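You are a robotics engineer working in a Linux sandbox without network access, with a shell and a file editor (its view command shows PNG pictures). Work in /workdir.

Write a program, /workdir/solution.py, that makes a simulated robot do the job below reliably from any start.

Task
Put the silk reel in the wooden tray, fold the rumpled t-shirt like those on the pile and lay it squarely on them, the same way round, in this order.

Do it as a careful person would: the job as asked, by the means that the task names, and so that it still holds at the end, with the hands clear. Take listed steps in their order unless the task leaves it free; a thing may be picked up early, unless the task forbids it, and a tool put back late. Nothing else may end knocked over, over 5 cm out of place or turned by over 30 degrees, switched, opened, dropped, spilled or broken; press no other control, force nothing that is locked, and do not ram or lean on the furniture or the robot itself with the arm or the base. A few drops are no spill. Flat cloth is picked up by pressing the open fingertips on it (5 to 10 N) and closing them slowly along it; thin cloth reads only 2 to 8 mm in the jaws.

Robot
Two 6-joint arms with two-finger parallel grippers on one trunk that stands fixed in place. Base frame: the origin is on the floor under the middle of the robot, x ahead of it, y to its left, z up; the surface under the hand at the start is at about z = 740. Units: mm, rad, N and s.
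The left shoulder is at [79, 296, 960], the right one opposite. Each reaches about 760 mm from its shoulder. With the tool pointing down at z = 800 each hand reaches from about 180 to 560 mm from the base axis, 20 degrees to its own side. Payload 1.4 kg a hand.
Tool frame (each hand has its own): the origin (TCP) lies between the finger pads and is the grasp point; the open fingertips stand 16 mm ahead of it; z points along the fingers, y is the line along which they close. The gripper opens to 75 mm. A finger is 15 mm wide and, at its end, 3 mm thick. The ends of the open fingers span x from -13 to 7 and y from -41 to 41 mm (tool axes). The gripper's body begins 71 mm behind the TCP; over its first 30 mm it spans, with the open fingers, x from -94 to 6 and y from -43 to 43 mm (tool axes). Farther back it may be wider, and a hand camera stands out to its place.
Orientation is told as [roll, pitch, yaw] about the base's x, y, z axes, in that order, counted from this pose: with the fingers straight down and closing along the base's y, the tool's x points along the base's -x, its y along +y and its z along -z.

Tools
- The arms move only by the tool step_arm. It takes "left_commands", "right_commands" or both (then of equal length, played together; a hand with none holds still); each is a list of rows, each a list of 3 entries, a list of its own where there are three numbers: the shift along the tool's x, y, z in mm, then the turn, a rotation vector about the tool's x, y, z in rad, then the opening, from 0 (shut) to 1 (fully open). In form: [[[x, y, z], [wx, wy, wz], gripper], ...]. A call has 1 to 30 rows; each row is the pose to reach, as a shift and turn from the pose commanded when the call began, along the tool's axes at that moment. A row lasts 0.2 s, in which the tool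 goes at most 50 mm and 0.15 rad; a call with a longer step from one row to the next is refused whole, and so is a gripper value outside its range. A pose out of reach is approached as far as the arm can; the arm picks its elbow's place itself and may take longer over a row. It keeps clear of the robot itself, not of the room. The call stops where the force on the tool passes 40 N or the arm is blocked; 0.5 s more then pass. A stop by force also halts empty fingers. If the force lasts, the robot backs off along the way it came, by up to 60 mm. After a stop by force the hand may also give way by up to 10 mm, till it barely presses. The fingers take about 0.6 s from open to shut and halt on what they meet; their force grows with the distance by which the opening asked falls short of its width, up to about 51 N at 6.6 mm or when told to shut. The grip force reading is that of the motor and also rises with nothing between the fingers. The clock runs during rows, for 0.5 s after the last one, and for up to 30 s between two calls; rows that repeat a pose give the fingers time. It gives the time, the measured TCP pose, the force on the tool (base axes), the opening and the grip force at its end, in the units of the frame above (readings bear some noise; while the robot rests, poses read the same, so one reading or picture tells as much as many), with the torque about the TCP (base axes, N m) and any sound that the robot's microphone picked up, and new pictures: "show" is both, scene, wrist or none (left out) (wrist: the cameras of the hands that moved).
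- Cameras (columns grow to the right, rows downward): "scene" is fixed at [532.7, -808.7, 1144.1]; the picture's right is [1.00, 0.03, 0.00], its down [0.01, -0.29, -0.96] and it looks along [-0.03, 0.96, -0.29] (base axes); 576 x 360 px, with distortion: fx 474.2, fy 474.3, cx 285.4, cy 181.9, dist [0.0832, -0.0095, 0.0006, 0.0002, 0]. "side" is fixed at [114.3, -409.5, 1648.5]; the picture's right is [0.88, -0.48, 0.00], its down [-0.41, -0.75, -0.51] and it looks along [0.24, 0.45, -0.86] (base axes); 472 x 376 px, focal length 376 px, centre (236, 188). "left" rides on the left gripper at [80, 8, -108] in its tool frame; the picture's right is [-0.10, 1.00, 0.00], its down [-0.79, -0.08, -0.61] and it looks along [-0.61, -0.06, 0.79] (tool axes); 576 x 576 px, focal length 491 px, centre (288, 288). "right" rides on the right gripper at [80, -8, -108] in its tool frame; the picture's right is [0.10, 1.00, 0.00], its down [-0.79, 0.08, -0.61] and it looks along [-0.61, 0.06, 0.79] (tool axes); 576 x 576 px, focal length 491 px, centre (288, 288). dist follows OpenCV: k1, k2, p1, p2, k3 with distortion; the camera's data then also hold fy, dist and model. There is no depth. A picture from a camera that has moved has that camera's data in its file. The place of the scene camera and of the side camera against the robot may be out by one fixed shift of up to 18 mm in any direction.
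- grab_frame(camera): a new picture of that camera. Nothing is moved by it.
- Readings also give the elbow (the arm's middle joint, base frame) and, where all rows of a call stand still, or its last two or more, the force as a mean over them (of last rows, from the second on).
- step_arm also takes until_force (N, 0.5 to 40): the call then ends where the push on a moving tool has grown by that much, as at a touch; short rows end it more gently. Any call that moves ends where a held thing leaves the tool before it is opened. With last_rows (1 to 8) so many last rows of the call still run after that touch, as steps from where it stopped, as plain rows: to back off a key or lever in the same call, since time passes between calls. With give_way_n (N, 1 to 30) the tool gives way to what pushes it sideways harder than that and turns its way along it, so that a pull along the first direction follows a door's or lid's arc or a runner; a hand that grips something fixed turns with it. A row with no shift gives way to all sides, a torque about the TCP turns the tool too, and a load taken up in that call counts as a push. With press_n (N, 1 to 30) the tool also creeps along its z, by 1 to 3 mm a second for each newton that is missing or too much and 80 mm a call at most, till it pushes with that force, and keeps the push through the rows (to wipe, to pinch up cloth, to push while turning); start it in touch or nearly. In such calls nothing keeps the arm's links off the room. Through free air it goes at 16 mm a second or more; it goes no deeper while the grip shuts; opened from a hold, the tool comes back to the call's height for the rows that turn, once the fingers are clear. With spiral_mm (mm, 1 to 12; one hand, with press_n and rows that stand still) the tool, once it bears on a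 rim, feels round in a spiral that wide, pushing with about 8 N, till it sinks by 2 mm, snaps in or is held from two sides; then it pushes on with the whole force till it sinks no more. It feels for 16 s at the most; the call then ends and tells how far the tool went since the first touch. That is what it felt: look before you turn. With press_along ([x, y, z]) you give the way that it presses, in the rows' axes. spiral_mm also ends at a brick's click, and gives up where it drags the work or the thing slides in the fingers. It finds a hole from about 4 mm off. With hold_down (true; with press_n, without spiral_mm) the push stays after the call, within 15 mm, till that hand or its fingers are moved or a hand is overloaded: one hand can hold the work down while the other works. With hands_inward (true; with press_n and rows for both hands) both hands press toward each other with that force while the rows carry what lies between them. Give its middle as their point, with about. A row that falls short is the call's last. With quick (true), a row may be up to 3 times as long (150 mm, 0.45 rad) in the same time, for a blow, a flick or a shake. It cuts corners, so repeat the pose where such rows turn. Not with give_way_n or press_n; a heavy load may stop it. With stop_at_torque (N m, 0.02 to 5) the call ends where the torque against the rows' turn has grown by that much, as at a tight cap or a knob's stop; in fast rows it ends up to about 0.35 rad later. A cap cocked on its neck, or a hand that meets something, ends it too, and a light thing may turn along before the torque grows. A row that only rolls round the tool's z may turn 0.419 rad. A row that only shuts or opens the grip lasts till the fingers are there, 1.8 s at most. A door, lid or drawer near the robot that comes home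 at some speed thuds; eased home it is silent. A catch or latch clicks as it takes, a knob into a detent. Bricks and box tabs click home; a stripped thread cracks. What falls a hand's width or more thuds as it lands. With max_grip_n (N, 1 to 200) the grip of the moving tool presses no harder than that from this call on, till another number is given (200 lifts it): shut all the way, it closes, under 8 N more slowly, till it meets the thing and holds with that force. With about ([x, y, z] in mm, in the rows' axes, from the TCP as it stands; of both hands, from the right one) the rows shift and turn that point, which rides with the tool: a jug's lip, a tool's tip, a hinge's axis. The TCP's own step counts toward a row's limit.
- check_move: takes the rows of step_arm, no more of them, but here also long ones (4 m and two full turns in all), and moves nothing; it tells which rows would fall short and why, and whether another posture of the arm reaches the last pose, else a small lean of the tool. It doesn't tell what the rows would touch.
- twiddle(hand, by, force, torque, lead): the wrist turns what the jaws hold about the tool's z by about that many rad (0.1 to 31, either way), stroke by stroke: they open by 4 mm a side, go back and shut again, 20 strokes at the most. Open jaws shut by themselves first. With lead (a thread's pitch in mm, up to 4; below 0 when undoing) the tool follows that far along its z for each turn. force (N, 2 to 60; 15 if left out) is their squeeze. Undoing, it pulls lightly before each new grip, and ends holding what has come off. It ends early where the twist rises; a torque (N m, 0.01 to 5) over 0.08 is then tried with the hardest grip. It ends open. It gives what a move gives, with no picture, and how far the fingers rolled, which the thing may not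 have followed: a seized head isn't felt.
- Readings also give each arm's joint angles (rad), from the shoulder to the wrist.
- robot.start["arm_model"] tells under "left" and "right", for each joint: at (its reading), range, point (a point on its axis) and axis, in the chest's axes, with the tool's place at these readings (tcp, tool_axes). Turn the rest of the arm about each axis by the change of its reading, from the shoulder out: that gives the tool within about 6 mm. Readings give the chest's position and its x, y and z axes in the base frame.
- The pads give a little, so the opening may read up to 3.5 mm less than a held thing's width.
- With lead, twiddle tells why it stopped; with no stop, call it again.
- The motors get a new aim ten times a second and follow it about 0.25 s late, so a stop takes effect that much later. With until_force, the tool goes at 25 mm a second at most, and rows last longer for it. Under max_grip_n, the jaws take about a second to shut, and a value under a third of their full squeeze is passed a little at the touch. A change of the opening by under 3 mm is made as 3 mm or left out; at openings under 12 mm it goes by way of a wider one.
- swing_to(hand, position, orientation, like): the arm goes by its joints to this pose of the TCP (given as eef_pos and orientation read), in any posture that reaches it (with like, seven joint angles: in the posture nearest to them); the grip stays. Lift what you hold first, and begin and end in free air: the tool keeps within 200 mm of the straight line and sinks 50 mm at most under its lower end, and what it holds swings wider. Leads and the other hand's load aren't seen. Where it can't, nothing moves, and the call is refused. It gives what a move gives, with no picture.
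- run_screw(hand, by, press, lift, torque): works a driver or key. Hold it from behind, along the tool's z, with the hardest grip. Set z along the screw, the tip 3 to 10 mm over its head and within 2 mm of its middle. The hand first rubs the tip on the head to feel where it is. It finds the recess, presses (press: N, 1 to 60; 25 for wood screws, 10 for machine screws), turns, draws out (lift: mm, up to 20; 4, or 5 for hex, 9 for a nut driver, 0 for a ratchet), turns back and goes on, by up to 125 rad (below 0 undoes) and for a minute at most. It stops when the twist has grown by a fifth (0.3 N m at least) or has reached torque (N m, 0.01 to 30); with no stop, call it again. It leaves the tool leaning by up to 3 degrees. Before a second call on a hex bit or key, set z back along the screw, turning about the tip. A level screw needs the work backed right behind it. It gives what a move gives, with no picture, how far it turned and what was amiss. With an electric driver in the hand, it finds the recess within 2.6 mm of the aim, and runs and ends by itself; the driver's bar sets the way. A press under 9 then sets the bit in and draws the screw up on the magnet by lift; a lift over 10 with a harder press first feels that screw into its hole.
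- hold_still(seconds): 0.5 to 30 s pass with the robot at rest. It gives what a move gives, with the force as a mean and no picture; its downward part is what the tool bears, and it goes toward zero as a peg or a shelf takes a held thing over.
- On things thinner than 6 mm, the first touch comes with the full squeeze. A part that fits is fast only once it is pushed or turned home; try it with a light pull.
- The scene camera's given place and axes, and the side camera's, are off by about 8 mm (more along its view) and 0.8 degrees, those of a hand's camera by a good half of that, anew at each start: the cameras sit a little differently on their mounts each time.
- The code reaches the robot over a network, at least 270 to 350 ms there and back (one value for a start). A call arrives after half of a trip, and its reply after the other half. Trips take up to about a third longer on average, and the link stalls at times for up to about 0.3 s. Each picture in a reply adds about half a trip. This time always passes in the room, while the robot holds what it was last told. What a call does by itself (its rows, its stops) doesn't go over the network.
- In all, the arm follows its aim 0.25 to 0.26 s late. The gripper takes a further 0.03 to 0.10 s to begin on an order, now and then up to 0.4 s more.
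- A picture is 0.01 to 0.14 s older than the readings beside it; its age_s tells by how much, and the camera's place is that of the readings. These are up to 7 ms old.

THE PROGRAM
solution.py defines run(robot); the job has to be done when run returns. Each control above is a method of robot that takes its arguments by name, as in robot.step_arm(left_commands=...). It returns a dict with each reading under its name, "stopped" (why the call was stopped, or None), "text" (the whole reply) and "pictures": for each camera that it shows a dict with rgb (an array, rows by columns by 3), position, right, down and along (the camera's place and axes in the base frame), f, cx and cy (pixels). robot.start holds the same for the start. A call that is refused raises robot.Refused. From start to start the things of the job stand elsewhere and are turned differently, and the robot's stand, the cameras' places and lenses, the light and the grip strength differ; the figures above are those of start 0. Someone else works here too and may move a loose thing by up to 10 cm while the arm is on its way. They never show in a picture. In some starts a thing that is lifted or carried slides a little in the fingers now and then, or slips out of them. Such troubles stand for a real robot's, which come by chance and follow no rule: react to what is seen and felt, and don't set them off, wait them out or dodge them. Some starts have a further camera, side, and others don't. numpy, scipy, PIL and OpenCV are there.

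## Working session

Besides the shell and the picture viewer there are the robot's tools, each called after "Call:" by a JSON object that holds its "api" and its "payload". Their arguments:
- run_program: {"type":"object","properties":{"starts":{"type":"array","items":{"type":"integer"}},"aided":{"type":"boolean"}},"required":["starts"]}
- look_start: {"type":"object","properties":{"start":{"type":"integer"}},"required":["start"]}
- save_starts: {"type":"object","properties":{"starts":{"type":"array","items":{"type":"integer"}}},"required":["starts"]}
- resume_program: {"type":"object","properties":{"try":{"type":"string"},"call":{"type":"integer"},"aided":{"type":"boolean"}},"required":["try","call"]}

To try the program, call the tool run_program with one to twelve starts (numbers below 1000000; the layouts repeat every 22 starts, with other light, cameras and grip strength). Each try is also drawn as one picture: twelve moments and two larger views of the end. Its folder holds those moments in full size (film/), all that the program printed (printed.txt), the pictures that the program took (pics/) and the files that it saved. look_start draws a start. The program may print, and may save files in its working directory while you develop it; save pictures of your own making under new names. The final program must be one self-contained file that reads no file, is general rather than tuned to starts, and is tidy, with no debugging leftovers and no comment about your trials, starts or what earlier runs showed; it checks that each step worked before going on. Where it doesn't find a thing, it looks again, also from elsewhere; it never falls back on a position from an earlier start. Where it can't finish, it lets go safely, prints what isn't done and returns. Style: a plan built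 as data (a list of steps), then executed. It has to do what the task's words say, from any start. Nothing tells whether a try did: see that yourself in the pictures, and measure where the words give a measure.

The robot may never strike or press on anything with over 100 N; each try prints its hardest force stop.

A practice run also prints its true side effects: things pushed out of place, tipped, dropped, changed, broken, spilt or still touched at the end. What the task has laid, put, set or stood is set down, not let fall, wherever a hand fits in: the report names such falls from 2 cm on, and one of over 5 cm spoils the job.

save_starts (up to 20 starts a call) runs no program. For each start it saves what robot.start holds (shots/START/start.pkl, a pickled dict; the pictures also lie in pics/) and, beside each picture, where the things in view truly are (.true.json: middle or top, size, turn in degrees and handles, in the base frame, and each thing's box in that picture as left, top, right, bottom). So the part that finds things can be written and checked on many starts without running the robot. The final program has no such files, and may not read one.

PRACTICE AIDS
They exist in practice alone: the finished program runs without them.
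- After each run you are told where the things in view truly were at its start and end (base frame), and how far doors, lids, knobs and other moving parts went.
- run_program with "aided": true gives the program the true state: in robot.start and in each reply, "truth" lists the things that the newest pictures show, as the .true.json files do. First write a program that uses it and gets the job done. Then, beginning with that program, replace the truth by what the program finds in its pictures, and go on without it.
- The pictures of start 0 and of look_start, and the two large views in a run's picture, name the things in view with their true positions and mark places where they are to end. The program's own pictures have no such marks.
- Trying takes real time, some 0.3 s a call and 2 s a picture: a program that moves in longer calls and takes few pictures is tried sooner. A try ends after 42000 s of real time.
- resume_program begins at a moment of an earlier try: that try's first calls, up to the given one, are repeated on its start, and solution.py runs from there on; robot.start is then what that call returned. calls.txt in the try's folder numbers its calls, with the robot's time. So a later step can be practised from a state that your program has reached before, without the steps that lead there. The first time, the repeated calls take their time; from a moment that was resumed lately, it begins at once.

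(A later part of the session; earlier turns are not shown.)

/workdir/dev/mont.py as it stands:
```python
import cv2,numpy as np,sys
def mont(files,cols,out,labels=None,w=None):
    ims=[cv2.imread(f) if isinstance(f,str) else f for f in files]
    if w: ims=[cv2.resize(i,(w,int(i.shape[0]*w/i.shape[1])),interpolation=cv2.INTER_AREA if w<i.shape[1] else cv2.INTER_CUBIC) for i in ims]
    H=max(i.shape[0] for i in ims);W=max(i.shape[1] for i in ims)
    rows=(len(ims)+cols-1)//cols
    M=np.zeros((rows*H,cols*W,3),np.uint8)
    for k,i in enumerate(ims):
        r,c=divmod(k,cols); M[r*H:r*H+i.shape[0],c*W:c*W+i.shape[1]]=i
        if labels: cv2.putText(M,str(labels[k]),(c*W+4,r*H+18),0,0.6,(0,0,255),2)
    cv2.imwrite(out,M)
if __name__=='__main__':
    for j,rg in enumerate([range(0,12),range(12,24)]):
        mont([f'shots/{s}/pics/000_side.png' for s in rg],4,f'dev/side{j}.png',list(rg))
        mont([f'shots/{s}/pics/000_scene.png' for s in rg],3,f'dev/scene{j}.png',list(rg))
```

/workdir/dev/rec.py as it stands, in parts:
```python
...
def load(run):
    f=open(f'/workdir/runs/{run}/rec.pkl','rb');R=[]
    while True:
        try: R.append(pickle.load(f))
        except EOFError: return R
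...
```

```bash
cd /workdir/dev && cat harness.py xcommon.py exp10.py
```

```text
# ---- development harness
import os, re, time, pickle, sys
np.set_printoptions(precision=1, suppress=True, linewidth=200)
RUN = os.path.basename(os.getcwd())
_m = re.search(r'start(\d+)', RUN)
START = int(_m.group(1)) if _m else 0
_log = open('log.txt', 'a')
def log(*a):
    print(*a, file=_log, flush=True)
class Tap:
    def __init__(s, robot):
        s.r = robot; s.start = robot.start; s.Refused = robot.Refused; s.n = 0; s.truth = robot.start.get('truth'); s.f = open('rec.pkl', 'wb')
        s.keep('start', {}, robot.start)
    def keep(s, name, k, r):
        c = dict(r); c.pop('text', None)
        c['pictures'] = {n: {**p, 'rgb': cv2.imencode('.png', p['rgb'], [cv2.IMWRITE_PNG_COMPRESSION, 1])[1]} for n, p in (r.get('pictures') or {}).items()}
        pickle.dump((name, k, c), s.f); s.f.flush()
    def __getattr__(s, name):
        def call(**k):
            t = time.time(); r = getattr(s.r, name)(**k); s.n += 1
            s.keep(name, k, r)
            if name == 'check_move':
                if 'every row' not in r['text']: log(s.n, 'CHECK', r['text'][:300])
                return r
            if r.get('truth'): s.truth = r['truth']
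            extra = {a: b for a, b in r.items() if not a.startswith(('left_', 'right_', 'chest', 'taken')) and 'allow a turn' not in a and a not in ('t', 'text', 'truth', 'pictures', 'stopped', 'arm_model', 'stops so far')}
            hs = ' '.join('%s %s w%.1f F%s' % (h[0], np.array(r[h + '_eef_pos']), r[h + '_gripper_width'], np.array(r[h + '_force'])) for h in HANDS if h + '_commands' in k and 0)
            log(s.n, name, 'real %.0f' % (time.time() - t), 't', r.get('t'), hs, r.get('stopped') or '', extra or '')
            return r
        return call
    def thing(s, name):
        return [t for t in s.truth or [] if t['name'].startswith(name) and 'centre' in t]
    def snap(s, label, cams=('side',)):
        for c in cams:
            if c not in s.start['pictures']: c = 'scene'
            im = s.grab_frame(camera=c)['pictures'][c]['rgb'][..., ::-1]
            cv2.imwrite('s_%03d_%s_%s.jpg' % (s.n, label, c), im)
        for t in s.thing('rumpled'): log('   TRUTH', label, re.sub(r'\.0|[ \']', '', str({k: v for k, v in t.items() if k not in ('name', 'box')})))
def save_map(tap, m, label, lines=(), points=()):
    im = np.ascontiguousarray(m.rgb[..., ::-1])
    for l in lines: cv2.polylines(im, [np.round(to_cells(l)).astype(np.int32)], True, (255, 0, 255), 1)
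    for p in points: cv2.drawMarker(im, tuple(int(v) for v in np.round(to_cells(p))), (255, 0, 0), 0, 8, 1)
    cv2.imwrite('m_%03d_%s.png' % (tap.n, label), im.transpose(1, 0, 2)[::-1, ::-1])

import json

SURVEY = [((230, -8, 195, -15, 0), (230, -15, 195, -15, 0)), ((300, 0, 250, 0, 0), (300, -10, 250, 0, 0)),
          ((400, 10, 150, 0, 40),) * 2, ((400, 10, 150, 0, -40),) * 2, ((480, 20, 180, 15, 0),) * 2,
          ((320, 33, 245, 0, 0),) * 2, ((230, 35, 195, -15, 0),) * 2]
def gaze(rig, poses):
    views = []
    for l, r in poses: views += rig.look({'left': viewpoint('left', *l), 'right': viewpoint('right', *r)})
    return views
def survey(rig):
    views = rig.views()
    rig.restart()
    views += gaze(rig, SURVEY)
    log('matches', calibrate(rig.arms, views))
    pickle.dump({h: (a.errors, a.clear) for h, a in rig.arms.items()}, open('cal.pkl', 'wb'))
    return views
def corner_near(outline, p, reach=35, arm=14):
    a, b = np.roll(outline, arm, 0) - outline, np.roll(outline, -arm, 0) - outline
    cosine = (a * b).sum(1) / np.linalg.norm(a, axis=1) / np.linalg.norm(b, axis=1)
    convex = (a[:, 0] * b[:, 1] - a[:, 1] * b[:, 0]) > 0
    i = np.argmax(np.where((np.linalg.norm(outline - p[:2], axis=1) < reach) & convex, cosine, -2))
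    n = len(outline)
    return outline[i], unit(outline[(i + 22) % n] - outline[(i + 3) % n]), unit(outline[(i - 22) % n] - outline[(i - 3) % n])
def walk(outline, p, step, length):
    i = np.argmin(np.linalg.norm(outline - p, axis=1)); pts = outline[(i + step * np.arange(300)) % len(outline)]
    j = np.argmax(np.linalg.norm(pts - p, axis=1) >= length)
    return pts[j], unit(pts[j] - pts[max(j - 25, 0)])


def lifted(station, h, slack=None):
    return {k: g._replace(p=g.p + [0, 0, h], slack=slack or g.slack) for k, g in station.items()}
def where(rig, label, hands=HANDS):
    log('  ', label, *['%s off %s ang %s w %.1f' % (h[0], rig.pose(h).p - rig.arms[h].goal.p, np.degrees(angles_of(rig.pose(h).R)).round(), rig.width(h)) for h in hands])
def strain(rig, station):
    knots = {h: [station[h]] for h in HANDS}
    q = smooth_path(rig.arms, {h: [station[h]] * 6 for h in HANDS})[-1:]
    return float(np.sum(shortcomings(rig.arms, q, {h: Goal(*map(np.array, zip(*knots[h]))) for h in HANDS}, 0) ** 2))
def pinch(rig, station, opening=32, closing=(24, 16, 0), force=7, top=8.0, label='pressed'):
    for h in station: rig.arms[h].opening = opening
    rig.move(lifted(station, 90), way=ROAM)
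    rig.move(lifted(station, top + 6), speed=150)
    rig.move(station, speed=100)
    rows = {h: [rig.arms[h].told + (rig.arms[h].pressing(force) - rig.arms[h].told) * s for s in [.34, .67, 1, 1]] for h in station}
    rig.play(rows)
    where(rig, 'touch ' + label, station)
    rig.set_jaws(station, list(closing))
    where(rig, label, station)
def release(rig, hands, opening=26, up=70):
    rig.set_jaws(hands, [opening])
    rig.move(lifted({h: rig.arms[h].goal for h in hands}, up, CARRY), speed=150)
STRIP = [((480, 20, 180, 15, 0),) * 2, ((400, 25, 200, 0, 0),) * 2, ((290, 35, 215, -8, 0),) * 2]
PILE = [((300, 0, 240, 0, 0), (300, -10, 240, 0, 0)), ((300, 0, 240, 0, 0), (420, -10, 200, 5, 0))]
def strip_place(near, obstacles):
    """The middle and the heading of the strip that keep it clear of the other things and suit both arms."""
    free = cv2.distanceTransform(1 - obstacles, cv2.DIST_L2, 5) * MAP_STEP
    rim = np.array([(a, u) for a in np.linspace(-225, 225, 10) for u in (-100, 0, 110)])
    found = []
    for angle in -SIDE[near] * np.radians(np.arange(0, 41, 5)):
        along, across = direction(angle), direction(angle + np.pi / 2)
        for middle in np.mgrid[400:521:10, -160:161:10].reshape(2, -1).T:
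            cells = to_cells(middle + rim @ [along, across]).astype(int)
            inner = middle - 188 * along - SIDE[near] * 110 * across
            outer = middle + 180 * along - SIDE[near] * 110 * across
            arm = unit(outer - shoulder(OTHER[near])[:2])
            gap = abs((inner - shoulder(OTHER[near])[:2]) @ [arm[1], -arm[0]])
            far = reach(OTHER[near], middle + 180 * along + SIDE[near] * 110 * across)
            hem = (middle + rim @ [along, across])[:, 0].min()
            found.append((crowding(free[cells[:, 1], cells[:, 0]].min(), 50, 12) + crowding(gap, 215, 45) + crowding(inner[0], 250, 15)
                          + crowding(-far, -600, 60) + crowding(hem, 215, 15) + (angle / 0.35) ** 2, angle, middle))
    cost, angle, middle = min(found, key=lambda f: f[0])
    log('strip place', near, 'cost %.1f' % cost, middle, np.degrees(angle))
    return middle, angle
def true_obstacles(tap):
    mask = np.zeros(MAP_SIZE[::-1], np.uint8)
    T = json.load(open('/workdir/dev/layouts.json'))[str(START % 22)]
    pile, tray = np.array(T['folded']['centre'][:2]), np.array(T['wooden']['centre'][:2])
    mask |= painted(pile + np.array([(-115, -95), (115, -95), (115, 95), (-115, 95)]))
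    cv2.circle(mask, tuple(int(v) for v in to_cells(tray)), 40, 1, -1)
    return mask, pile
def shot(tap, views, label, box=(140, 680, -330, 270)):
    cv2.imwrite('o_%03d_%s.jpg' % (tap.n, label), ortho(views, *box, grid=100))
def ortho(views,x0,x1,y0,y1,step=1.0,h=2.0,grid=50):
    size=(int((x1-x0)/step),int((y1-y0)/step));acc=np.zeros(size[::-1]+(3,),'f4');W=np.zeros(size[::-1],'f4')
    for v in views:
        d=v.depths(h);w=cv2.distanceTransform(np.pad(v.arm.clear[1:-1,1:-1],1),cv2.DIST_L2,3).clip(0,40)/40*(300/d)**4
        w=v.warp(w.astype('f4'),(x0,y0),size,step,h)**2;acc+=v.warp(v.rgb,(x0,y0),size,step,h)*w[...,None];W+=w
    im=(acc/(W[...,None]+1e-12)).astype('u1')[...,::-1].transpose(1,0,2)[::-1,::-1].copy()
    if grid:
        for x in range(int(np.ceil(x0/grid)*grid),x1,grid):
            r=int((x1-x)/step)-1;im[r,::4]=255;cv2.putText(im,str(x),(2,r-2),0,.4,(255,255,255))
        for y in range(int(np.ceil(y0/grid)*grid),y1,grid):
            c=int((y1-y)/step)-1;im[::4,c]=255;cv2.putText(im,str(y),(c+2,12),0,.4,(255,255,255))
    return im
def watch(hand, xy, h=210, tilt=-18, level=0, turn=0):
    """A goal from which the camera has the place in the clear middle of its picture."""
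    yaw = azimuth(hand, xy) + SIDE[hand] * np.radians(turn); R = attitude(yaw, np.radians(tilt))
    camera, ray = R @ [82, 0, -124], R @ [-0.468, 0, 0.899]
    spot = camera + ray * (h - level + camera[2]) / -ray[2]
    return Goal(at_height(np.asarray(xy) - spot[:2], h), yaw, np.radians(tilt), LOOK)
def extent(out, origin, angle):
    L = (out - origin) @ np.array([direction(angle), direction(angle + np.pi / 2)]).T
    lo, hi = L[:, 0].min(), L[:, 0].max()
    return L, 'a %.0f..%.0f ' % (lo, hi) + ' '.join('[%.0f %.0f]' % (s.min(), s.max()) for s in (L[np.abs(L[:, 0] - a) < 5, 1] for a in np.linspace(lo + 25, hi - 50, 4)))
def make_strip(tap, rig, span=372, pu=102, th=180, tu=130, closing=(24, 16, 0)):
    T = tap.thing('rumpled')[0]; c = np.array(T['own_corners'])
    obstacles, pile = true_obstacles(tap)
    views = survey(rig); m = TableMap(views)
    out = min(outlines(m.cloth)[:2], key=lambda o: norm(o.mean(0) - T['centre'][:2]))
    tipc, e1, e2 = corner_near(out, c[2])
    edge, _ = walk(out, tipc, 1 if e1[0] > e2[0] else -1, 192 - (pu - 92) * 1.1)
    axis = heading(edge - tipc) - np.radians(57.7)
    p, hem, seam = corner_near(out, c[1])
    if hem[0] > seam[0]: hem, seam = seam, hem
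    top, low = Goal(at_height(edge - 18 * direction(axis), 0), axis, 0, LEVEL), Goal(at_height(p + (156 - pu) * hem + 35 * seam, 0), heading(seam), 0, LEVEL)
    save_map(tap, m, 'start', [out], [top.p, low.p])
    costs = {near: strain(rig, {near: low, OTHER[near]: top}) for near in HANDS}; log('points', top.p, low.p, costs)
    near = 'left' if costs['left'] < costs['right'] + 3 else 'right'; far = OTHER[near]
    middle, angle = strip_place(near, obstacles); along, across = direction(angle), direction(angle + np.pi / 2)
    def line(u, h, s=span): return {far: Goal(at_height(middle + s / 2 * along + u * across, h), angle, 0, CARRY), near: Goal(at_height(middle - s / 2 * along + u * across, h), angle, 0, CARRY)}
    station = {near: low, far: top}
    pinch(rig, station, 32, closing)
    rig.move(lifted(station, 110, CARRY), line(-20, 270, span - 20), line(-50, 375), rest=2, speed=160); where(rig, 'hang')
    rig.move(line(-90, 350), line(-50, 295), line(tu - 60 - (180 - th) * .5, 235), line(tu, th), speed=120); where(rig, 'turn')
    rig.move(line(min(tu - 50, 70), min(th, 175)), line(-20, 90), line(-80, 28), line(-96, 8), speed=120); where(rig, 'down')
    release(rig, HANDS)
    return middle, angle, pile
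def cloth_near(tap, views, place, label, h=8):
    shot(tap, views, label, (int(place[0]) - 270, int(place[0]) + 270, int(place[1]) - 270, int(place[1]) + 270))
    m = TableMap(views, h)
    return m, min([o for o in outlines(m.cloth) if area(o) > 15000], key=lambda o: norm(o.mean(0) - place))
PLACES = {9: (-135, (440, -80)), 4: (-80, (470, 70))}
# B inset, C (closing angle from along towards outward, inset), hem short of collar tips, D (angle, inset, opening)
VARIANTS = {9: (14, (90, 8), 25, (0, 4, 32)), 31: (22, (45, 10), 40, (0, 0, 36)), 53: (8, (90, 16), 25, (90, 8, 36)), 75: (14, (90, 2), 40, (45, 8, 36)), 97: (22, (45, 4), 50, (0, 0, 44)), 119: (14, (90, 22), 25, (0, 12, 44)),
            4: (14, (0, 8), 25, (0, 8, 36)), 26: (22, (0, 16), 40, (0, 0, 32)), 48: (8, (0, 2), 15, (0, 10, 44)), 70: (14, (0, 22), 50, (0, 0, 44)), 92: (22, (45, 16), 25, (45, 14, 44))}
class Frame:
    def __init__(s, c, phi): s.c, s.phi = np.array(c, float), phi; s.M = np.array([direction(phi), direction(phi + np.pi / 2)])
    def at(s, a, u): return s.c + np.array([a, u]) @ s.M
    def of(s, p): return (np.asarray(p)[..., :2] - s.c) @ s.M.T
def facing(hand, xy, closing):
    """The yaw nearest to the arm's own heading at which the jaws close along a direction."""
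    az = azimuth(hand, xy); return az + wrap(2 * (closing - np.pi / 2 - az)) / 2
def fold_over(rig, station, normal, line, opening, h_end, rise=.65, speed=110):
    stations = []
    for s in np.linspace(0, np.pi, 7)[1:]:
        st = {}
        for k, g in station.items():
            rho = line - g.p[:2] @ normal; r = rho - opening / 2
            shift = rho - r * np.cos(s) - 10 * s / np.pi
            st[k] = g._replace(p=at_height(g.p[:2] + shift * normal, rise * r * np.sin(s) + 8 + (h_end - 8) * s / np.pi), slack=CARRY)
        stations.append(st)
    rig.move(lifted(station, 16, CARRY), *stations, speed=speed); where(rig, 'folded')
def let_go(rig, hands, normal, sweep=30):
    rig.set_jaws(hands, [28])
    st = {k: rig.arms[k].goal._replace(p=rig.arms[k].goal.p + [*(normal * sweep), 6]) for k in hands}
    rig.move(st, lifted(st, 70), speed=120)
def both_watch(rig, F, a, b):
    pa, pb = F.at(*a), F.at(*b)
    if pa[1] < pb[1]: pa, pb = pb, pa
    return rig.look({k: watch(k, p, tilt=float(np.clip((reach(k, p) - 520) / 8, -18, 12))) for k, p in (('left', pa), ('right', pb))})
def corner_goal(hand, F, corner, ends, sides, angle, inset, opening):
    """A pinch at a corner; ends and sides are the outward signs along and across."""
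    t = np.radians(angle); out = np.array([ends * np.cos(t), sides * np.sin(t)])
    off = {0: (inset, 12), 90: (14, inset), 45: (inset * .7 + 5, inset * .7 + 5)}[angle]
    xy = F.at(corner[0] - ends * off[0], corner[1] - sides * off[1])
    return Goal(at_height(xy, 0), facing(hand, xy, heading(out @ F.M)), 0.1, LEVEL)
def run(robot):
    tap = Tap(robot); rig = Rig(tap); binset, (cang, cinset), short, (dang, dinset, dopen) = VARIANTS[START]; log(VARIANTS[START])
    phi, c = PLACES[START % 22]; F = Frame(c, np.radians(phi)); along, across = F.M; pu, span = 102, 372
    T = tap.thing('rumpled')[0]; c = np.array(T['own_corners'])
    obstacles, pile = true_obstacles(tap)
    views = survey(rig); m = TableMap(views)
    out = min(outlines(m.cloth)[:2], key=lambda o: norm(o.mean(0) - T['centre'][:2]))
    tipc, e1, e2 = corner_near(out, c[2])
    edge, _ = walk(out, tipc, 1 if e1[0] > e2[0] else -1, 192 - (pu - 92) * 1.1)
    axis = heading(edge - tipc) - np.radians(57.7)
    p, hem, seam = corner_near(out, c[1])
    if hem[0] > seam[0]: hem, seam = seam, hem
    station = {'right': Goal(at_height(edge - 18 * direction(axis), 0), axis, 0, LEVEL), 'left': Goal(at_height(p + (156 - pu) * hem + 35 * seam, 0), heading(seam), 0, LEVEL)}
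    pinch(rig, station, label='A')
    def line(G, u, h, s=span, lag=0): return {'right': Goal(at_height(G.at(s / 2, u), h), G.phi, 0, CARRY), 'left': Goal(at_height(G.at(-s / 2, u + lag), h), G.phi, 0, CARRY)}
    mid = (station['left'].p + station['right'].p)[:2] / 2; phi0 = heading(station['right'].p - station['left'].p); hang = F.at(0, -255)
    turn = [line(Frame(mid + (hang - mid) * s + [60 * np.sin(np.pi * s), 0], phi0 + (F.phi - phi0) * s), 0, h, span - 10) for s, h in ((0.05, 270), (.2, 375), (.4, 375), (.6, 375), (.8, 375), (1, 375))]
    rig.move(lifted(station, 110, CARRY), *turn, rest=3, speed=160); where(rig, 'hang'); tap.snap('hang', ('scene',))
    rig.move(line(F, -255, 350), line(F, -190, 290), line(F, -70, 190), line(F, 30, 90), line(F, 75, 28), line(F, 88, 8), speed=120); where(rig, 'down')
    release(rig, HANDS)
    views = both_watch(rig, F, (110, -90), (-120, -40)); m, out = cloth_near(tap, views, F.c, 'a', 4); tap.snap('a', ('scene',))
    L, text = extent(out, F.c, F.phi); log('laid', text)
    c = F.of(tap.thing('rumpled')[0]['own_corners']); log('corners', c.ravel(), 'neck', F.of(tap.thing('rumpled')[0]['neck']))
    edge = np.polyfit(*L[(L[:, 1] > 55) & (np.abs(L[:, 0]) < 170)].T, 1); log('edge', edge * [100, 1])
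    F = Frame(F.at(0, edge[1] - 92), F.phi + edge[0]); along, across = F.M
    c = F.of(tap.thing('rumpled')[0]['own_corners'])
    spots = {'right': F.at(*(c[3] + [3, 8 + binset])), 'left': F.at(*(c[0] + [18, binset]))}
    station = {k: Goal(at_height(xy, 0), facing(k, xy, F.phi + np.pi / 2), 0, LEVEL) for k, xy in spots.items()}
    pinch(rig, station, label='B')
    fold_over(rig, station, across, F.at(0, -92) @ across, 32, 16); tap.snap('b0', ('scene',))
    let_go(rig, HANDS, across)
    views = both_watch(rig, F, (110, 0), (-130, 0)); m, out = cloth_near(tap, views, F.c, 'b', 6); tap.snap('b', ('scene',))
    L, text = extent(out, F.c, F.phi); log('strip', text)
    hem = np.median(L[(L[:, 0] < L[:, 0].min() + 25) & (np.abs(L[:, 1]) < 60), 0]); top = L[:, 0].max()
    sel = L[np.abs(L[:, 0] - hem - 28) < 10, 1]; station = {}
    for k, u in (('left', sel.min()), ('right', sel.max())):
        end = L[np.abs(L[:, 1] - u - SIDE[k] * 18) < 5, 0].min()
        station[k] = corner_goal(k, F, (end, u), -1, -SIDE[k], cang, cinset, 32)
    pinch(rig, station, label='C', top=12)
    fold_over(rig, station, along, F.at((hem + top - short) / 2, 0) @ along, 32 if cang < 60 else 0, 22); tap.snap('c0', ('scene',))
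    let_go(rig, HANDS, along, 22)
    views = both_watch(rig, F, (130, 60), (90, -60)) if phi < -100 else both_watch(rig, F, (170, 0), (0, 0))
    m, out = cloth_near(tap, views, F.at(110, 0), 'c', 10); tap.snap('c', ('scene',))
    L, text = extent(out, F.c, F.phi); log('half', text)
    sel = L[np.abs(L[:, 0] - L[:, 0].max() + 60) < 12, 1]; u0 = (sel.min() + sel.max()) / 2; station = {}
    fold = np.median(L[(L[:, 0] < L[:, 0].min() + 25) & (np.abs(L[:, 1] - u0) < 60), 0])
    for k, u in (('left', sel.min()), ('right', sel.max())):
        end = L[np.abs(L[:, 1] - u - SIDE[k] * 16) < 4, 0].max()
        station[k] = corner_goal(k, F, (end - max(short - 25, 0), u), 1, -SIDE[k], dang, dinset, dopen)
    pinch(rig, station, dopen, (32, 24, 16, 0) if dopen > 40 else (24, 16, 0), 9, top=20, label='D')
    rel = {k: F.of(station[k].p) - [fold, u0] for k in HANDS}; log('held', rel)
    length = np.mean([r[0] for r in rel.values()]); c1 = F.at(fold + length, u0); goal = np.pi * np.sign(phi)
    def hold(c, t, h): return {k: Goal(at_height(Frame(c, t).at(rel[k][0] - length, rel[k][1]), h), station[k].yaw - F.phi + t, .2, CARRY) for k in HANDS}
    rig.move(hold(c1 - 10 * along, F.phi, 60), hold(c1 - 80 * along, F.phi, 170), hold(c1 - 130 * along, F.phi, length + 70), speed=120, rest=1); where(rig, 'hang'); tap.snap('d0', ('scene',))
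    x0 = pile[0] - 114; length2 = length - (dopen / 2 if dang < 60 else 0)
    rig.move(hold((c1 - 130 * along + [x0 + 60, pile[1]]) / 2, goal, length + 70), hold(np.array([x0 + 5, pile[1]]), goal, length + 70), speed=150, rest=3); where(rig, 'over'); tap.snap('d1', ('scene',))
    rig.move(*[hold(np.array([x0 + x, pile[1]]), goal, 42 + h) for x, h in ((5, length2 - 8), (.3 * length2, .85 * length2), (.7 * length2, .55 * length2), (.95 * length2, .25 * length2), (length2, 24))], speed=100); where(rig, 'laid')
    tap.snap('d2', ('scene',))
    let_go(rig, HANDS, np.array([1., 0]), 25)
    views = rig.look({'left': viewpoint('left', 300, 0, 240), 'right': watch('right', pile, 240, -18, 50)})
    cv2.imwrite('o_999_end.jpg', ortho(views[1:], int(pile[0]) - 200, int(pile[0]) + 200, int(pile[1]) - 200, int(pile[1]) + 200, h=52, grid=0)); tap.snap('end', ('scene', 'side'))
_run = run
def run(robot):
    import traceback
    try: _run(robot)
    except Exception: log(traceback.format_exc()[-600:])
```

```bash
cd /workdir/dev && cat fake.py mm.py tgeo2.py tgeo.py rec.py tfail2.py; ls ../runs | tail -30
```

```text
# dry run: ideal robot, pictures replayed; only to catch coding errors
import sys,os,pickle,numpy as np,json,glob
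from scipy.spatial.transform import Rotation as Rot
s=int(sys.argv[1]);d=f'/tmp/dry_start{s}';os.makedirs(d,exist_ok=True);os.chdir(d)
if os.path.exists('log.txt'): os.remove('log.txt')
st=pickle.load(open(f'/workdir/shots/{s%22}/start.pkl','rb'));st['truth']=json.load(open(f'/workdir/shots/{s%22}/pics/000_side.true.json'))['things']
D=np.diag([-1.,1,-1])
class R:
    class Refused(Exception): pass
    start=st
    def __init__(s): s.r=dict(st)
    def step_arm(s,**k):
        r=dict(s.r);r['pictures']={}
        for h in('left','right'):
            if h+'_commands' in k:
                rows=k[h+'_commands'];assert 1<=len(rows)<=30
                a=np.array([[0,0,0]]+[x[0] for x in rows]);assert np.linalg.norm(np.diff(a,axis=0),axis=1).max()<=50,('step',a)
                w=Rot.from_rotvec([[0,0,0]]+[x[1] for x in rows]);assert (w[:-1].inv()*w[1:]).magnitude().max()<=.15,'turn'
                assert all(0<=x[2]<=1 for x in rows)
                A=Rot.from_euler('xyz',r[h+'_orientation']).as_matrix()@D
                r[h+'_eef_pos']=list(np.array(r[h+'_eef_pos'])+A@rows[-1][0]);r[h+'_orientation']=list(Rot.from_matrix(A@w[-1].as_matrix()@D).as_euler('xyz'))
                r[h+'_gripper_width']=max(3,rows[-1][2]*75)
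                if k.get('show')=='wrist':
                    p=st['pictures'][h];A0=Rot.from_euler('xyz',st[h+'_orientation']).as_matrix()@D;A=Rot.from_euler('xyz',r[h+'_orientation']).as_matrix()@D;T=A@A0.T
                    q=dict(p,position=np.array(r[h+'_eef_pos'])+T@(p['position']-st[h+'_eef_pos']),right=T@p['right'],down=T@p['down'],along=T@p['along'])
                    sys.path.insert(0,'/workdir/dev');from vis import project;import cv2
                    u,v=np.meshgrid(np.arange(576)-287.5,np.arange(576)-287.5);dd=u[...,None]*q['right']+v[...,None]*q['down']+491.1*q['along']
                    P=q['position']+dd*((742-q['position'][2])/np.minimum(dd[...,2:],-1));c=st['pictures']['side'];a,b=project(c,P)
                    q['rgb']=cv2.remap(c['rgb'],a.astype('f4'),b.astype('f4'),1);r['pictures'][h]=q
        s.r=r;return r
    def check_move(s,**k): return {'text':'every row is in reach'}
    def swing_to(s,**k): return dict(s.r,pictures={})
    def grab_frame(s,camera): return {'pictures':{camera:st['pictures'][camera]},'text':'','stopped':None}
    def hold_still(s,seconds): return dict(s.r,pictures={})
g={};exec(compile(open('/workdir/solution.py').read(),'solution.py','exec'),g);g['calibrate']=lambda *a:999;g['find_fingers']=None
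_A=g['Arm'].__init__
def init(s,*h):
    _A(s,*h);import cv2;s.clear=np.zeros((576,576),'u1');cv2.fillPoly(s.clear,[np.array(g['CLEAR_OF_GRIPPER'])],1);s.clear[:]=1
g['Arm'].__init__=init
g['run'](R())
import sys,glob,os
sys.path.insert(0,'/workdir/dev')
from mont import mont
# usage: mm.py RUN pattern cols width [out]
run,pat,cols,w=sys.argv[1],sys.argv[2],int(sys.argv[3]),int(sys.argv[4])
files=[];labels=[]
for d in sorted(glob.glob('/workdir/runs/%s_start*'%run),key=lambda d:int(d.split('start')[1])):
    for p in pat.split(','):
        for f in sorted(glob.glob(d+'/'+p)):
            files.append(f);labels.append(d.split('start')[1]+' '+os.path.basename(f)[2:-4])
mont(files,cols,sys.argv[5] if len(sys.argv)>5 else '/workdir/dev/t.png',labels,w)
print(len(files))
from rec import *
import json
L=json.load(open('layouts.json'));cands,S=pickle.load(open('geo0.pkl','rb'));S.update(pickle.load(open('geo1.pkl','rb'))[1])
foot=np.array([(200,95),(150,95),(100,95),(50,95),(0,95),(-50,95),(-100,95),(-160,95),(-222,95),(-222,0),(-222,-160),(-100,-160),(10,-195),(92,-250),(175,-140),(222,-57),(222,57),(100,0),(100,-100)])
for n in map(int,sys.argv[1:]):
    T=L[str(n)];pile=np.array(T['folded']['centre'][:2]);tray=np.array(T['wooden']['centre'][:2]);edge=150 if pile[0]<360 else 200
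    res=[]
    for i,(phi,c) in enumerate(cands):
        P=c+foot@[direction(phi),direction(phi+np.pi/2)]
        d=np.abs(P-pile)-[115,95];dp=(np.linalg.norm(np.maximum(d,0),axis=1)+np.minimum(d.max(1),0)).min();dt=np.linalg.norm(P-tray,axis=1).min()-80;de=P[:,0].min()-edge
        sh='right' if phi<0 else 'left'
        B=min(HANDS,key=lambda h:S['B0',h][i]+S['B1',h][i]);C=min(HANDS,key=lambda h:min(S['C0',h][i],S['C0x',h][i])+S['C1',h][i])
        parts=[S['A0',sh][i],S['A1',sh][i],S['B0',B][i],S['B1',B][i],min(S['C0',C][i],S['C0x',C][i]),S['C1',C][i],S['D','left'][i]]
        res.append((sum(parts)+crowding(dp,25,8)+crowding(dt,20,8)+crowding(de,15,8),np.degrees(phi),c,B[0],C[0],np.round(parts).astype(int),round(dp),round(dt),round(de)))
    print(n,pile,tray)
    best=[min([r for r in res if abs(r[1]-ph)<1],key=lambda r:r[0]) for ph in sorted({round(r[1]) for r in res})]
    for r in sorted(best,key=lambda r:r[0])[:5]: print('    %.0f phi %.0f'%r[:2],*r[2:])
from rec import *
import json
arms={h:Arm(h,np.array([0,0,1.5,1.4,0,0]),75) for h in HANDS}
FREE=(2,2,9,0.8,2.0);LEV=(1,1,.15,0.3,0.02)
def G(hand,c,phi,a,u,h,yaw,slack):
    p=c+a*direction(phi)+u*direction(phi+np.pi/2);az=azimuth(hand,p)
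    y=phi+yaw; y=az+wrap(2*(y-az))/2
    return Goal(at_height(p,h),y if slack is LEV else az,0.1,slack)
cands=[(np.radians(phi),np.array([x,y],float)) for phi in list(range(-180,-74,15))+list(range(90,181,15)) for x in range(380,561,20) for y in range(-180,141,20)]
keys={'A0':((186,-255,345,0),(-186,-190,320,0),FREE),'A1':((186,88,8,0),(-186,88,8,0),FREE),'B0':((88,-230,0,0),(-200,-142,0,0),LEV),'B1':((88,50,20,0),(-200,-45,15,0),FREE),
'C0':((-205,-80,0,np.pi/2),(-205,80,0,np.pi/2),LEV),'C0x':((-205,-80,0,0),(-205,80,0,0),LEV),'C1':((190,-80,20,np.pi/2),(190,80,20,np.pi/2),FREE),'D':((185,-80,0,np.pi/2),(185,80,0,np.pi/2),LEV)}
part=int(sys.argv[1]);S={};t=time.time()
for k,(p,q,sl) in keys.items():
    first=HANDS[part]
    st=[{first:G(first,c,phi,*p,sl),OTHER[first]:G(OTHER[first],c,phi,*q,sl)} for phi,c in cands]
    S[k,first]=np.concatenate([strains(arms,st[i:i+200]) for i in range(0,len(st),200)])
print(time.time()-t)
pickle.dump((cands,S),open('geo%d.pkl'%part,'wb'))
import glob,pickle,time,sys,os
exec(''.join(open(f).read() for f in sorted(glob.glob('/workdir/dev/src/[0-8]*.py'))))
np.set_printoptions(precision=2,suppress=True,linewidth=170)
from mont import mont
def load(run):
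    f=open(f'/workdir/runs/{run}/rec.pkl','rb');R=[]
    while True:
        try: R.append(pickle.load(f))
        except EOFError: return R
def decoded(r):
    r=dict(r);r['pictures']={n:{**p,'rgb':cv2.imdecode(p['rgb'],1)} for n,p in r['pictures'].items()};return r
class Fake: pass
class Replay:
    def __init__(s,run,n=8):
        s.R=load(run);f=Fake();f.start=decoded(s.R[0][2]);s.rig=Rig(f)
        if os.path.exists(f'/workdir/runs/{run}/cal.pkl'):
            for h,(e,c) in pickle.load(open(f'/workdir/runs/{run}/cal.pkl','rb')).items(): s.rig.arms[h].errors,s.rig.arms[h].clear=e,c
        else: calibrate(s.rig.arms,s.views(range(n)))
    def views(s,idx):
        V=[]
        for i in idx:
            if 'left_eef_pos' in s.R[i][2]: s.rig.reply=decoded(s.R[i][2]);V+=s.rig.views()
        return V
def ortho(views,x0,x1,y0,y1,step=1.0,h=2.0,grid=50):
    size=(int((x1-x0)/step),int((y1-y0)/step));acc=np.zeros(size[::-1]+(3,),'f4');W=np.zeros(size[::-1],'f4')
    for v in views:
        d=v.depths(h);w=cv2.distanceTransform(np.pad(v.arm.clear[1:-1,1:-1],1),cv2.DIST_L2,3).clip(0,40)/40*(300/d)**4
        w=v.warp(w.astype('f4'),(x0,y0),size,step,h)**2;acc+=v.warp(v.rgb,(x0,y0),size,step,h)*w[...,None];W+=w
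    im=(acc/(W[...,None]+1e-12)).astype('u1')[...,::-1].transpose(1,0,2)[::-1,::-1].copy()
    if grid:
        for x in range(int(np.ceil(x0/grid)*grid),x1,grid):
            r=int((x1-x)/step)-1;im[r,::4]=255;cv2.putText(im,str(x),(2,r-2),0,.4,(255,255,255))
        for y in range(int(np.ceil(y0/grid)*grid),y1,grid):
            c=int((y1-y)/step)-1;im[::4,c]=255;cv2.putText(im,str(y),(c+2,12),0,.4,(255,255,255))
    return im
from rec import *
names=['fing','r1','r2','r3','r4','bar1','bar2','stalk','cam','m55','m106','wr']+['fa%d'%i for i in range(5)]+['ua%d'%i for i in range(4)]+['elbow']
def reading(r,h):
    R=Rotation.from_euler('xyz',r[h+'_orientation']).as_matrix()@DOWN
    return Pose(np.array(r[h+'_eef_pos'])+R@TIP,R)
def gap(P):
    a,b=[ball_centres(h,inverse(h,P[h])) for h in HANDS];g=np.linalg.norm(a[:,None]-b,axis=2)-RADII[:,None]-RADII;i,j=np.unravel_index(g.argmin(),g.shape);return '%.0f %s %s'%(g.min(),names[i],names[j])
for run in sys.argv[1:]:
    R=load(run);C={}
    for n,(name,k,r) in enumerate(R):
        if name=='swing_to':
            A=Rotation.from_euler('xyz',k['orientation']).as_matrix()@DOWN;C[k['hand']]=Pose(np.array(k['position'])+A@TIP,A)
        if name not in('step_arm','check_move'): continue
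        rows=[]
        for i in range(max(len(k.get(h+'_commands',[])) for h in HANDS)):
            P=dict(C)
            for h in HANDS:
                if h+'_commands' in k:
                    s,w,g=k[h+'_commands'][i];c=C[h];Rn=c.R@Rotation.from_rotvec(w).as_matrix();P[h]=Pose(c.p-c.R@TIP+c.R@s+Rn@TIP,Rn)
            rows.append(P)
        if name=='step_arm':
            C=rows[-1]
            if r['stopped']: print(run,n,r['stopped'][:70],'at',gap({h:reading(r,h) for h in HANDS}),[gap(P) for P in rows])
        elif 'other arm' in str(r): print(run,n,str(r)[:160],[gap(P) for P in rows][-14:])
010_start16
010_start20
010_start21
010_start3
010_start37
010_start59
010_start81
010_start9
011_start0
011_start103
011_start125
011_start147
011_start15
011_start21
011_start3
011_start37
011_start59
011_start81
011_start9
012_start119
012_start26
012_start31
012_start4
012_start48
012_start53
012_start70
012_start75
012_start9
012_start92
012_start97
```

View /workdir/start0/pics/000_side.png

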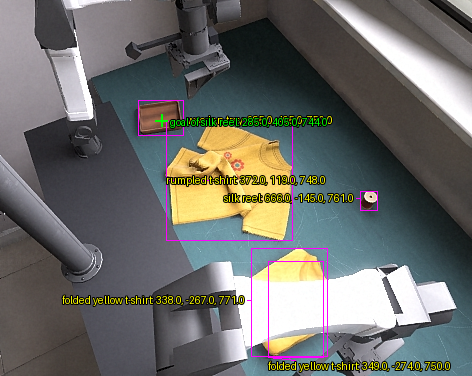

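```bash
cd /workdir/dev && python3 mm.py 012 'o_*' 4 400; cat ../runs/012_start48/log.txt | grep -v step_arm | head -60; python3 -c "
import json
L=json.load(open('layouts.json'))
print(json.dumps(L['0'])[:2500])
for k in range(22):
    T=L[str(k)]
    print(k,'pile',T['folded']['centre'][:2],'tray',T['wooden']['centre'][:2],T['wooden'].get('yaw_deg',T['wooden'].get('turn')),'reel',T['silk']['centre'][:2], [n for n in T])
"
```

```text
20
(8, (0, 2), 15, (0, 10, 44))
1 swing_to real 1 t 1.0   
2 swing_to real 0 t 2.0   
matches 370
   touch A r off [0.4 2.1 1.2] ang [ 2. 29.] w 31.7 l off [ 0.9 -0.5  4. ] ang [-21.  -7.] w 31.7
   A r off [-0.   0.7  1.1] ang [ 1. 28.] w 2.9 l off [-0.1 -1.5  3.9] ang [-21.  -7.] w 2.5
   hang l off [-1.9  1.3 -0. ] ang [-74.  33.] w 2.2 r off [-2.1  0.9 -0.1] ang [-74. -13.] w 2.2
27 grab_frame real 4 t None   
   TRUTH hang {centre:[211,1,1004],corners:[[212,224,1052],[173,220,1097],[258,-204,1000],[280,-178,1102]],top_z:1134,own_corners:[[201,213,851],[166,180,1072],[191,-91,977],[252,-113,798]],lies_open:0.13,neck:[258,-180,1050]}
   down l off [ 0.3 -0.6  1.3] ang [-80.   2.] w 2.2 r off [0.6 0.4 1.1] ang [-82.  -1.] w 2.2
35 grab_frame real 1 t None   
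   TRUTH a {centre:[452,38,745],corners:[[538,284,748],[275,234,749],[273,-106,749],[581,-148,742]],top_z:765,own_corners:[[284,236,742],[482,251,756],[426,-65,747],[276,-107,741]],lies_open:0.77,neck:[526,-147,742]}
laid a -217..229 [-105 99] [-164 103] [-191 104] [-163 94]
corners [-195.8 -154.3 -176.2   43.2  125.3  -66.8  140.6 -221.8] neck [223.4  17.5]
edge [ 1.3 95. ]
   touch B r off [-1.3 -1.5 -0.7] ang [101.  -1.] w 31.7 l off [-2.2  0.6  2. ] ang [-79.  -0.] w 32.4
   B r off [ 5.1  0.6 -0.7] ang [101.  -1.] w 1.8 l off [-1.7  0.7  2. ] ang [-79.  -1.] w 2.5
   folded l off [-2.4  0.4 -0. ] ang [-79.   0.] w 2.5 r off [-2.  -1.5  0.5] ang [101.   2.] w 1.8
46 grab_frame real 3 t None   
   TRUTH b0 {centre:[466,44,748],corners:[[524,289,747],[351,251,742],[409,-151,746],[572,-148,743]],top_z:789,own_corners:[[380,245,755],[468,258,756],[418,-61,747],[490,-74,762]],lies_open:0.54,neck:[516,-146,742]}
52 grab_frame real 1 t None   
   TRUTH b {centre:[467,45,747],corners:[[524,289,747],[349,250,753],[409,-152,745],[572,-148,743]],top_z:781,own_corners:[[391,245,752],[468,258,756],[418,-61,746],[501,-57,757]],lies_open:0.55,neck:[516,-146,742]}
strip a -226..227 [-69 87] [-103 92] [-98 93] [-97 89]
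   touch C l off [1.1 1.9 0.8] ang [ 91. -22.] w 32.4 r off [-0.3 -5.7 27.5] ang [53. 63.] w 31.7
   C l off [2.2 1.5 0.7] ang [ 91. -22.] w 2.2 r off [-1.2 -7.8 24.9] ang [53. 63.] w 0.0
   folded l off [0.  2.7 0.7] ang [14. 51.] w 2.2 r off [ 0.7 -1.2  0.2] ang [25. 33.] w 0.0
64 grab_frame real 3 t None   
   TRUTH c0 {centre:[449,-8,755],corners:[[528,90,752],[349,44,765],[402,-136,743],[564,-114,743]],top_z:796,own_corners:[[435,-106,784],[420,42,784],[401,-47,745],[481,-36,753]],lies_open:0.29,neck:[508,-118,742]}
70 grab_frame real 1 t None   
   TRUTH c {centre:[449,-7,755],corners:[[528,91,751],[348,45,762],[403,-137,745],[565,-114,743]],top_z:795,own_corners:[[434,-102,782],[419,44,783],[401,-47,745],[481,-36,754]],lies_open:0.29,neck:[509,-119,742]}
half a -65..204 [-70 20] [-127 68] [-117 73] [-105 80]
   touch D l off [-0.6 -2.1  6.5] ang [ 9. 43.] w 43.6 r off [-1.5 -0.5 -0.7] ang [19. 27.] w 43.9
   D l off [-1.6  9.3  5.8] ang [ 9. 44.] w 5.0 r off [-2.9  6.5 -1.1] ang [20. 27.] w 5.4
held {'left': array([235. , -83.9]), 'right': array([223.6,  83.9])}
80 CHECK left hand would fall short: row 13, 14 (row 13: the arm would meet the other arm; short by 10.0 mm and 0.035 rad; another posture of the arm reaches the last pose)
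   hang l off [-1.   1.8 -4.3] ang [14. 48.] w 1.8 r off [-1.3 -1.1 -3.8] ang [29. 48.] w 2.9
83 grab_frame real 3 t None   
   TRUTH d0 {centre:[459,33,878],corners:[[420,125,753],[348,4,925],[408,-31,808],[563,40,1034]],top_z:1061,own_corners:[[423,56,755],[436,53,755],[468,52,901],[354,7,935]],lies_open:0.15,neck:[492,12,1042]}
   over l off [ 2.5  0.9 -2.1] ang [-98.  42.] w 1.8 r off [-2.5  3.   1.4] ang [-92.  13.] w 2.9
86 grab_frame real 6 t None   
   TRUTH d1 {centre:[263,-244,887],corners:[[319,-124,757],[184,-245,1030],[215,-372,1033],[431,-187,787]],top_z:1060,own_corners:[[335,-164,752],[340,-186,789],[218,-267,914],[214,-162,936]],lies_open:0.26,neck:[209,-300,1046]}
   laid l off [-3.2 -1.   2.9] ang [-84.  34.] w 1.8 r off [-1.4  1.7 -0.5] ang [-87.  -0.] w 2.9
89 grab_frame real 4 t None   
   TRUTH d2 {centre:[328,-253,795],corners:[[422,-180,783],[250,-146,762],[288,-371,791],[424,-378,797]],top_z:837,own_corners:[[336,-166,747],[340,-186,787],[321,-263,815],[360,-171,797]],lies_open:0.29,neck:[421,-307,821]}
95 grab_frame real 1 t None   
96 grab_frame real 1 t None   
   TRUTH end {centre:[328,-253,794],corners:[[377,-144,773],[223,-175,783],[285,-371,790],[449,-372,792]],top_z:826,own_corners:[[336,-166,747],[340,-186,787],[320,-262,814],[359,-171,796]],lies_open:0.32,neck:[448,-299,783]}
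{"rumpled": {"name": "rumpled t-shirt", "centre": [372.0, 119.0, 748.0], "corners": [[418.0, 322.0, 742.0], [173.0, 49.0, 742.0], [404.0, -126.0, 743.0], [565.0, 151.0, 749.0]], "top_z": 794.0, "own_corners": [[300.0, 270.0, 742.0], [173.0, 49.0, 742.0], [415.0, -121.0, 743.0], [429.0, 317.0, 741.0]], "lies_open": 0.67, "neck": [547.0, 110.0, 742.0], "box": [0, 0, 391, 311]}, "wooden": {"name": "wooden tray", "centre": [285.0, 405.0, 750.0], "size": [110.0, 130.0, 20.0], "yaw": -107.0, "tilt": 0, "foot_top_z": [740.0, 760.0], "box": [415, 0, 576, 87]}, "silk": {"name": "silk reel", "centre": [666.0, -145.0, 761.0], "size": [33.0, 32.0, 42.0], "yaw": -50.0, "tilt": 0, "foot_top_z": [740.0, 782.0], "box": [0, 379, 11, 408]}, "folded": {"name": "folded yellow t-shirt", "centre": [338.0, -267.0, 771.0], "size": [189.0, 229.0, 21.0], "yaw": -89.0, "tilt": 0, "foot_top_z": [761.0, 782.0]}}
0 pile [338.0, -267.0] tray [285.0, 405.0] None reel [666.0, -145.0] ['rumpled', 'wooden', 'silk', 'folded']
1 pile [338.0, -217.0] tray [288.0, 479.0] None reel [574.0, -149.0] ['rumpled', 'wooden', 'silk', 'folded']
2 pile [338.0, -267.0] tray [375.0, 512.0] None reel [514.0, -280.0] ['rumpled', 'wooden', 'silk', 'folded']
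3 pile [338.0, -367.0] tray [260.0, 352.0] None reel [546.0, -187.0] ['rumpled', 'wooden', 'silk', 'folded']
4 pile [338.0, -267.0] tray [341.0, 524.0] None reel [546.0, -260.0] ['rumpled', 'wooden', 'silk', 'folded']
5 pile [338.0, -267.0] tray [353.0, 463.0] None reel [602.0, -231.0] ['rumpled', 'wooden', 'silk', 'folded']
6 pile [338.0, -267.0] tray [370.0, 437.0] None reel [617.0, -86.0] ['rumpled', 'wooden', 'silk', 'folded']
7 pile [338.0, -267.0] tray [265.0, 396.0] None reel [533.0, -244.0] ['rumpled', 'wooden', 'silk', 'folded']
8 pile [338.0, -217.0] tray [375.0, 476.0] None reel [541.0, -316.0] ['rumpled', 'wooden', 'silk', 'folded']
9 pile [338.0, -417.0] tray [340.0, 280.0] None reel [542.0, -431.0] ['rumpled', 'wooden', 'silk', 'folded']
10 pile [338.0, -267.0] tray [352.0, 465.0] None reel [544.0, -71.0] ['rumpled', 'wooden', 'silk', 'folded']
11 pile [338.0, -217.0] tray [365.0, 481.0] None reel [650.0, 27.0] ['rumpled', 'wooden', 'silk', 'folded']
12 pile [338.0, -317.0] tray [360.0, 470.0] None reel [583.0, -178.0] ['rumpled', 'wooden', 'silk', 'folded']
13 pile [388.0, -467.0] tray [361.0, 220.0] None reel [580.0, -335.0] ['rumpled', 'wooden', 'silk', 'folded']
14 pile [338.0, -317.0] tray [392.0, 457.0] None reel [536.0, -225.0] ['rumpled', 'wooden', 'silk', 'folded']
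15 pile [338.0, -367.0] tray [266.0, 271.0] None reel [532.0, -309.0] ['rumpled', 'wooden', 'silk', 'folded']
16 pile [338.0, -417.0] tray [349.0, 303.0] None reel [577.0, -325.0] ['rumpled', 'wooden', 'silk', 'folded']
17 pile [388.0, -367.0] tray [341.0, 375.0] None reel [583.0, -304.0] ['rumpled', 'wooden', 'silk', 'folded']
18 pile [388.0, -417.0] tray [355.0, 319.0] None reel [581.0, -379.0] ['rumpled', 'wooden', 'silk', 'folded']
19 pile [388.0, -217.0] tray [401.0, 534.0] None reel [572.0, -228.0] ['rumpled', 'wooden', 'silk', 'folded']
20 pile [388.0, -417.0] tray [333.0, 214.0] None reel [573.0, -294.0] ['rumpled', 'wooden', 'silk', 'folded']
21 pile [388.0, -467.0] tray [424.0, 320.0] None reel [589.0, -356.0] ['rumpled', 'wooden', 'silk', 'folded']
```

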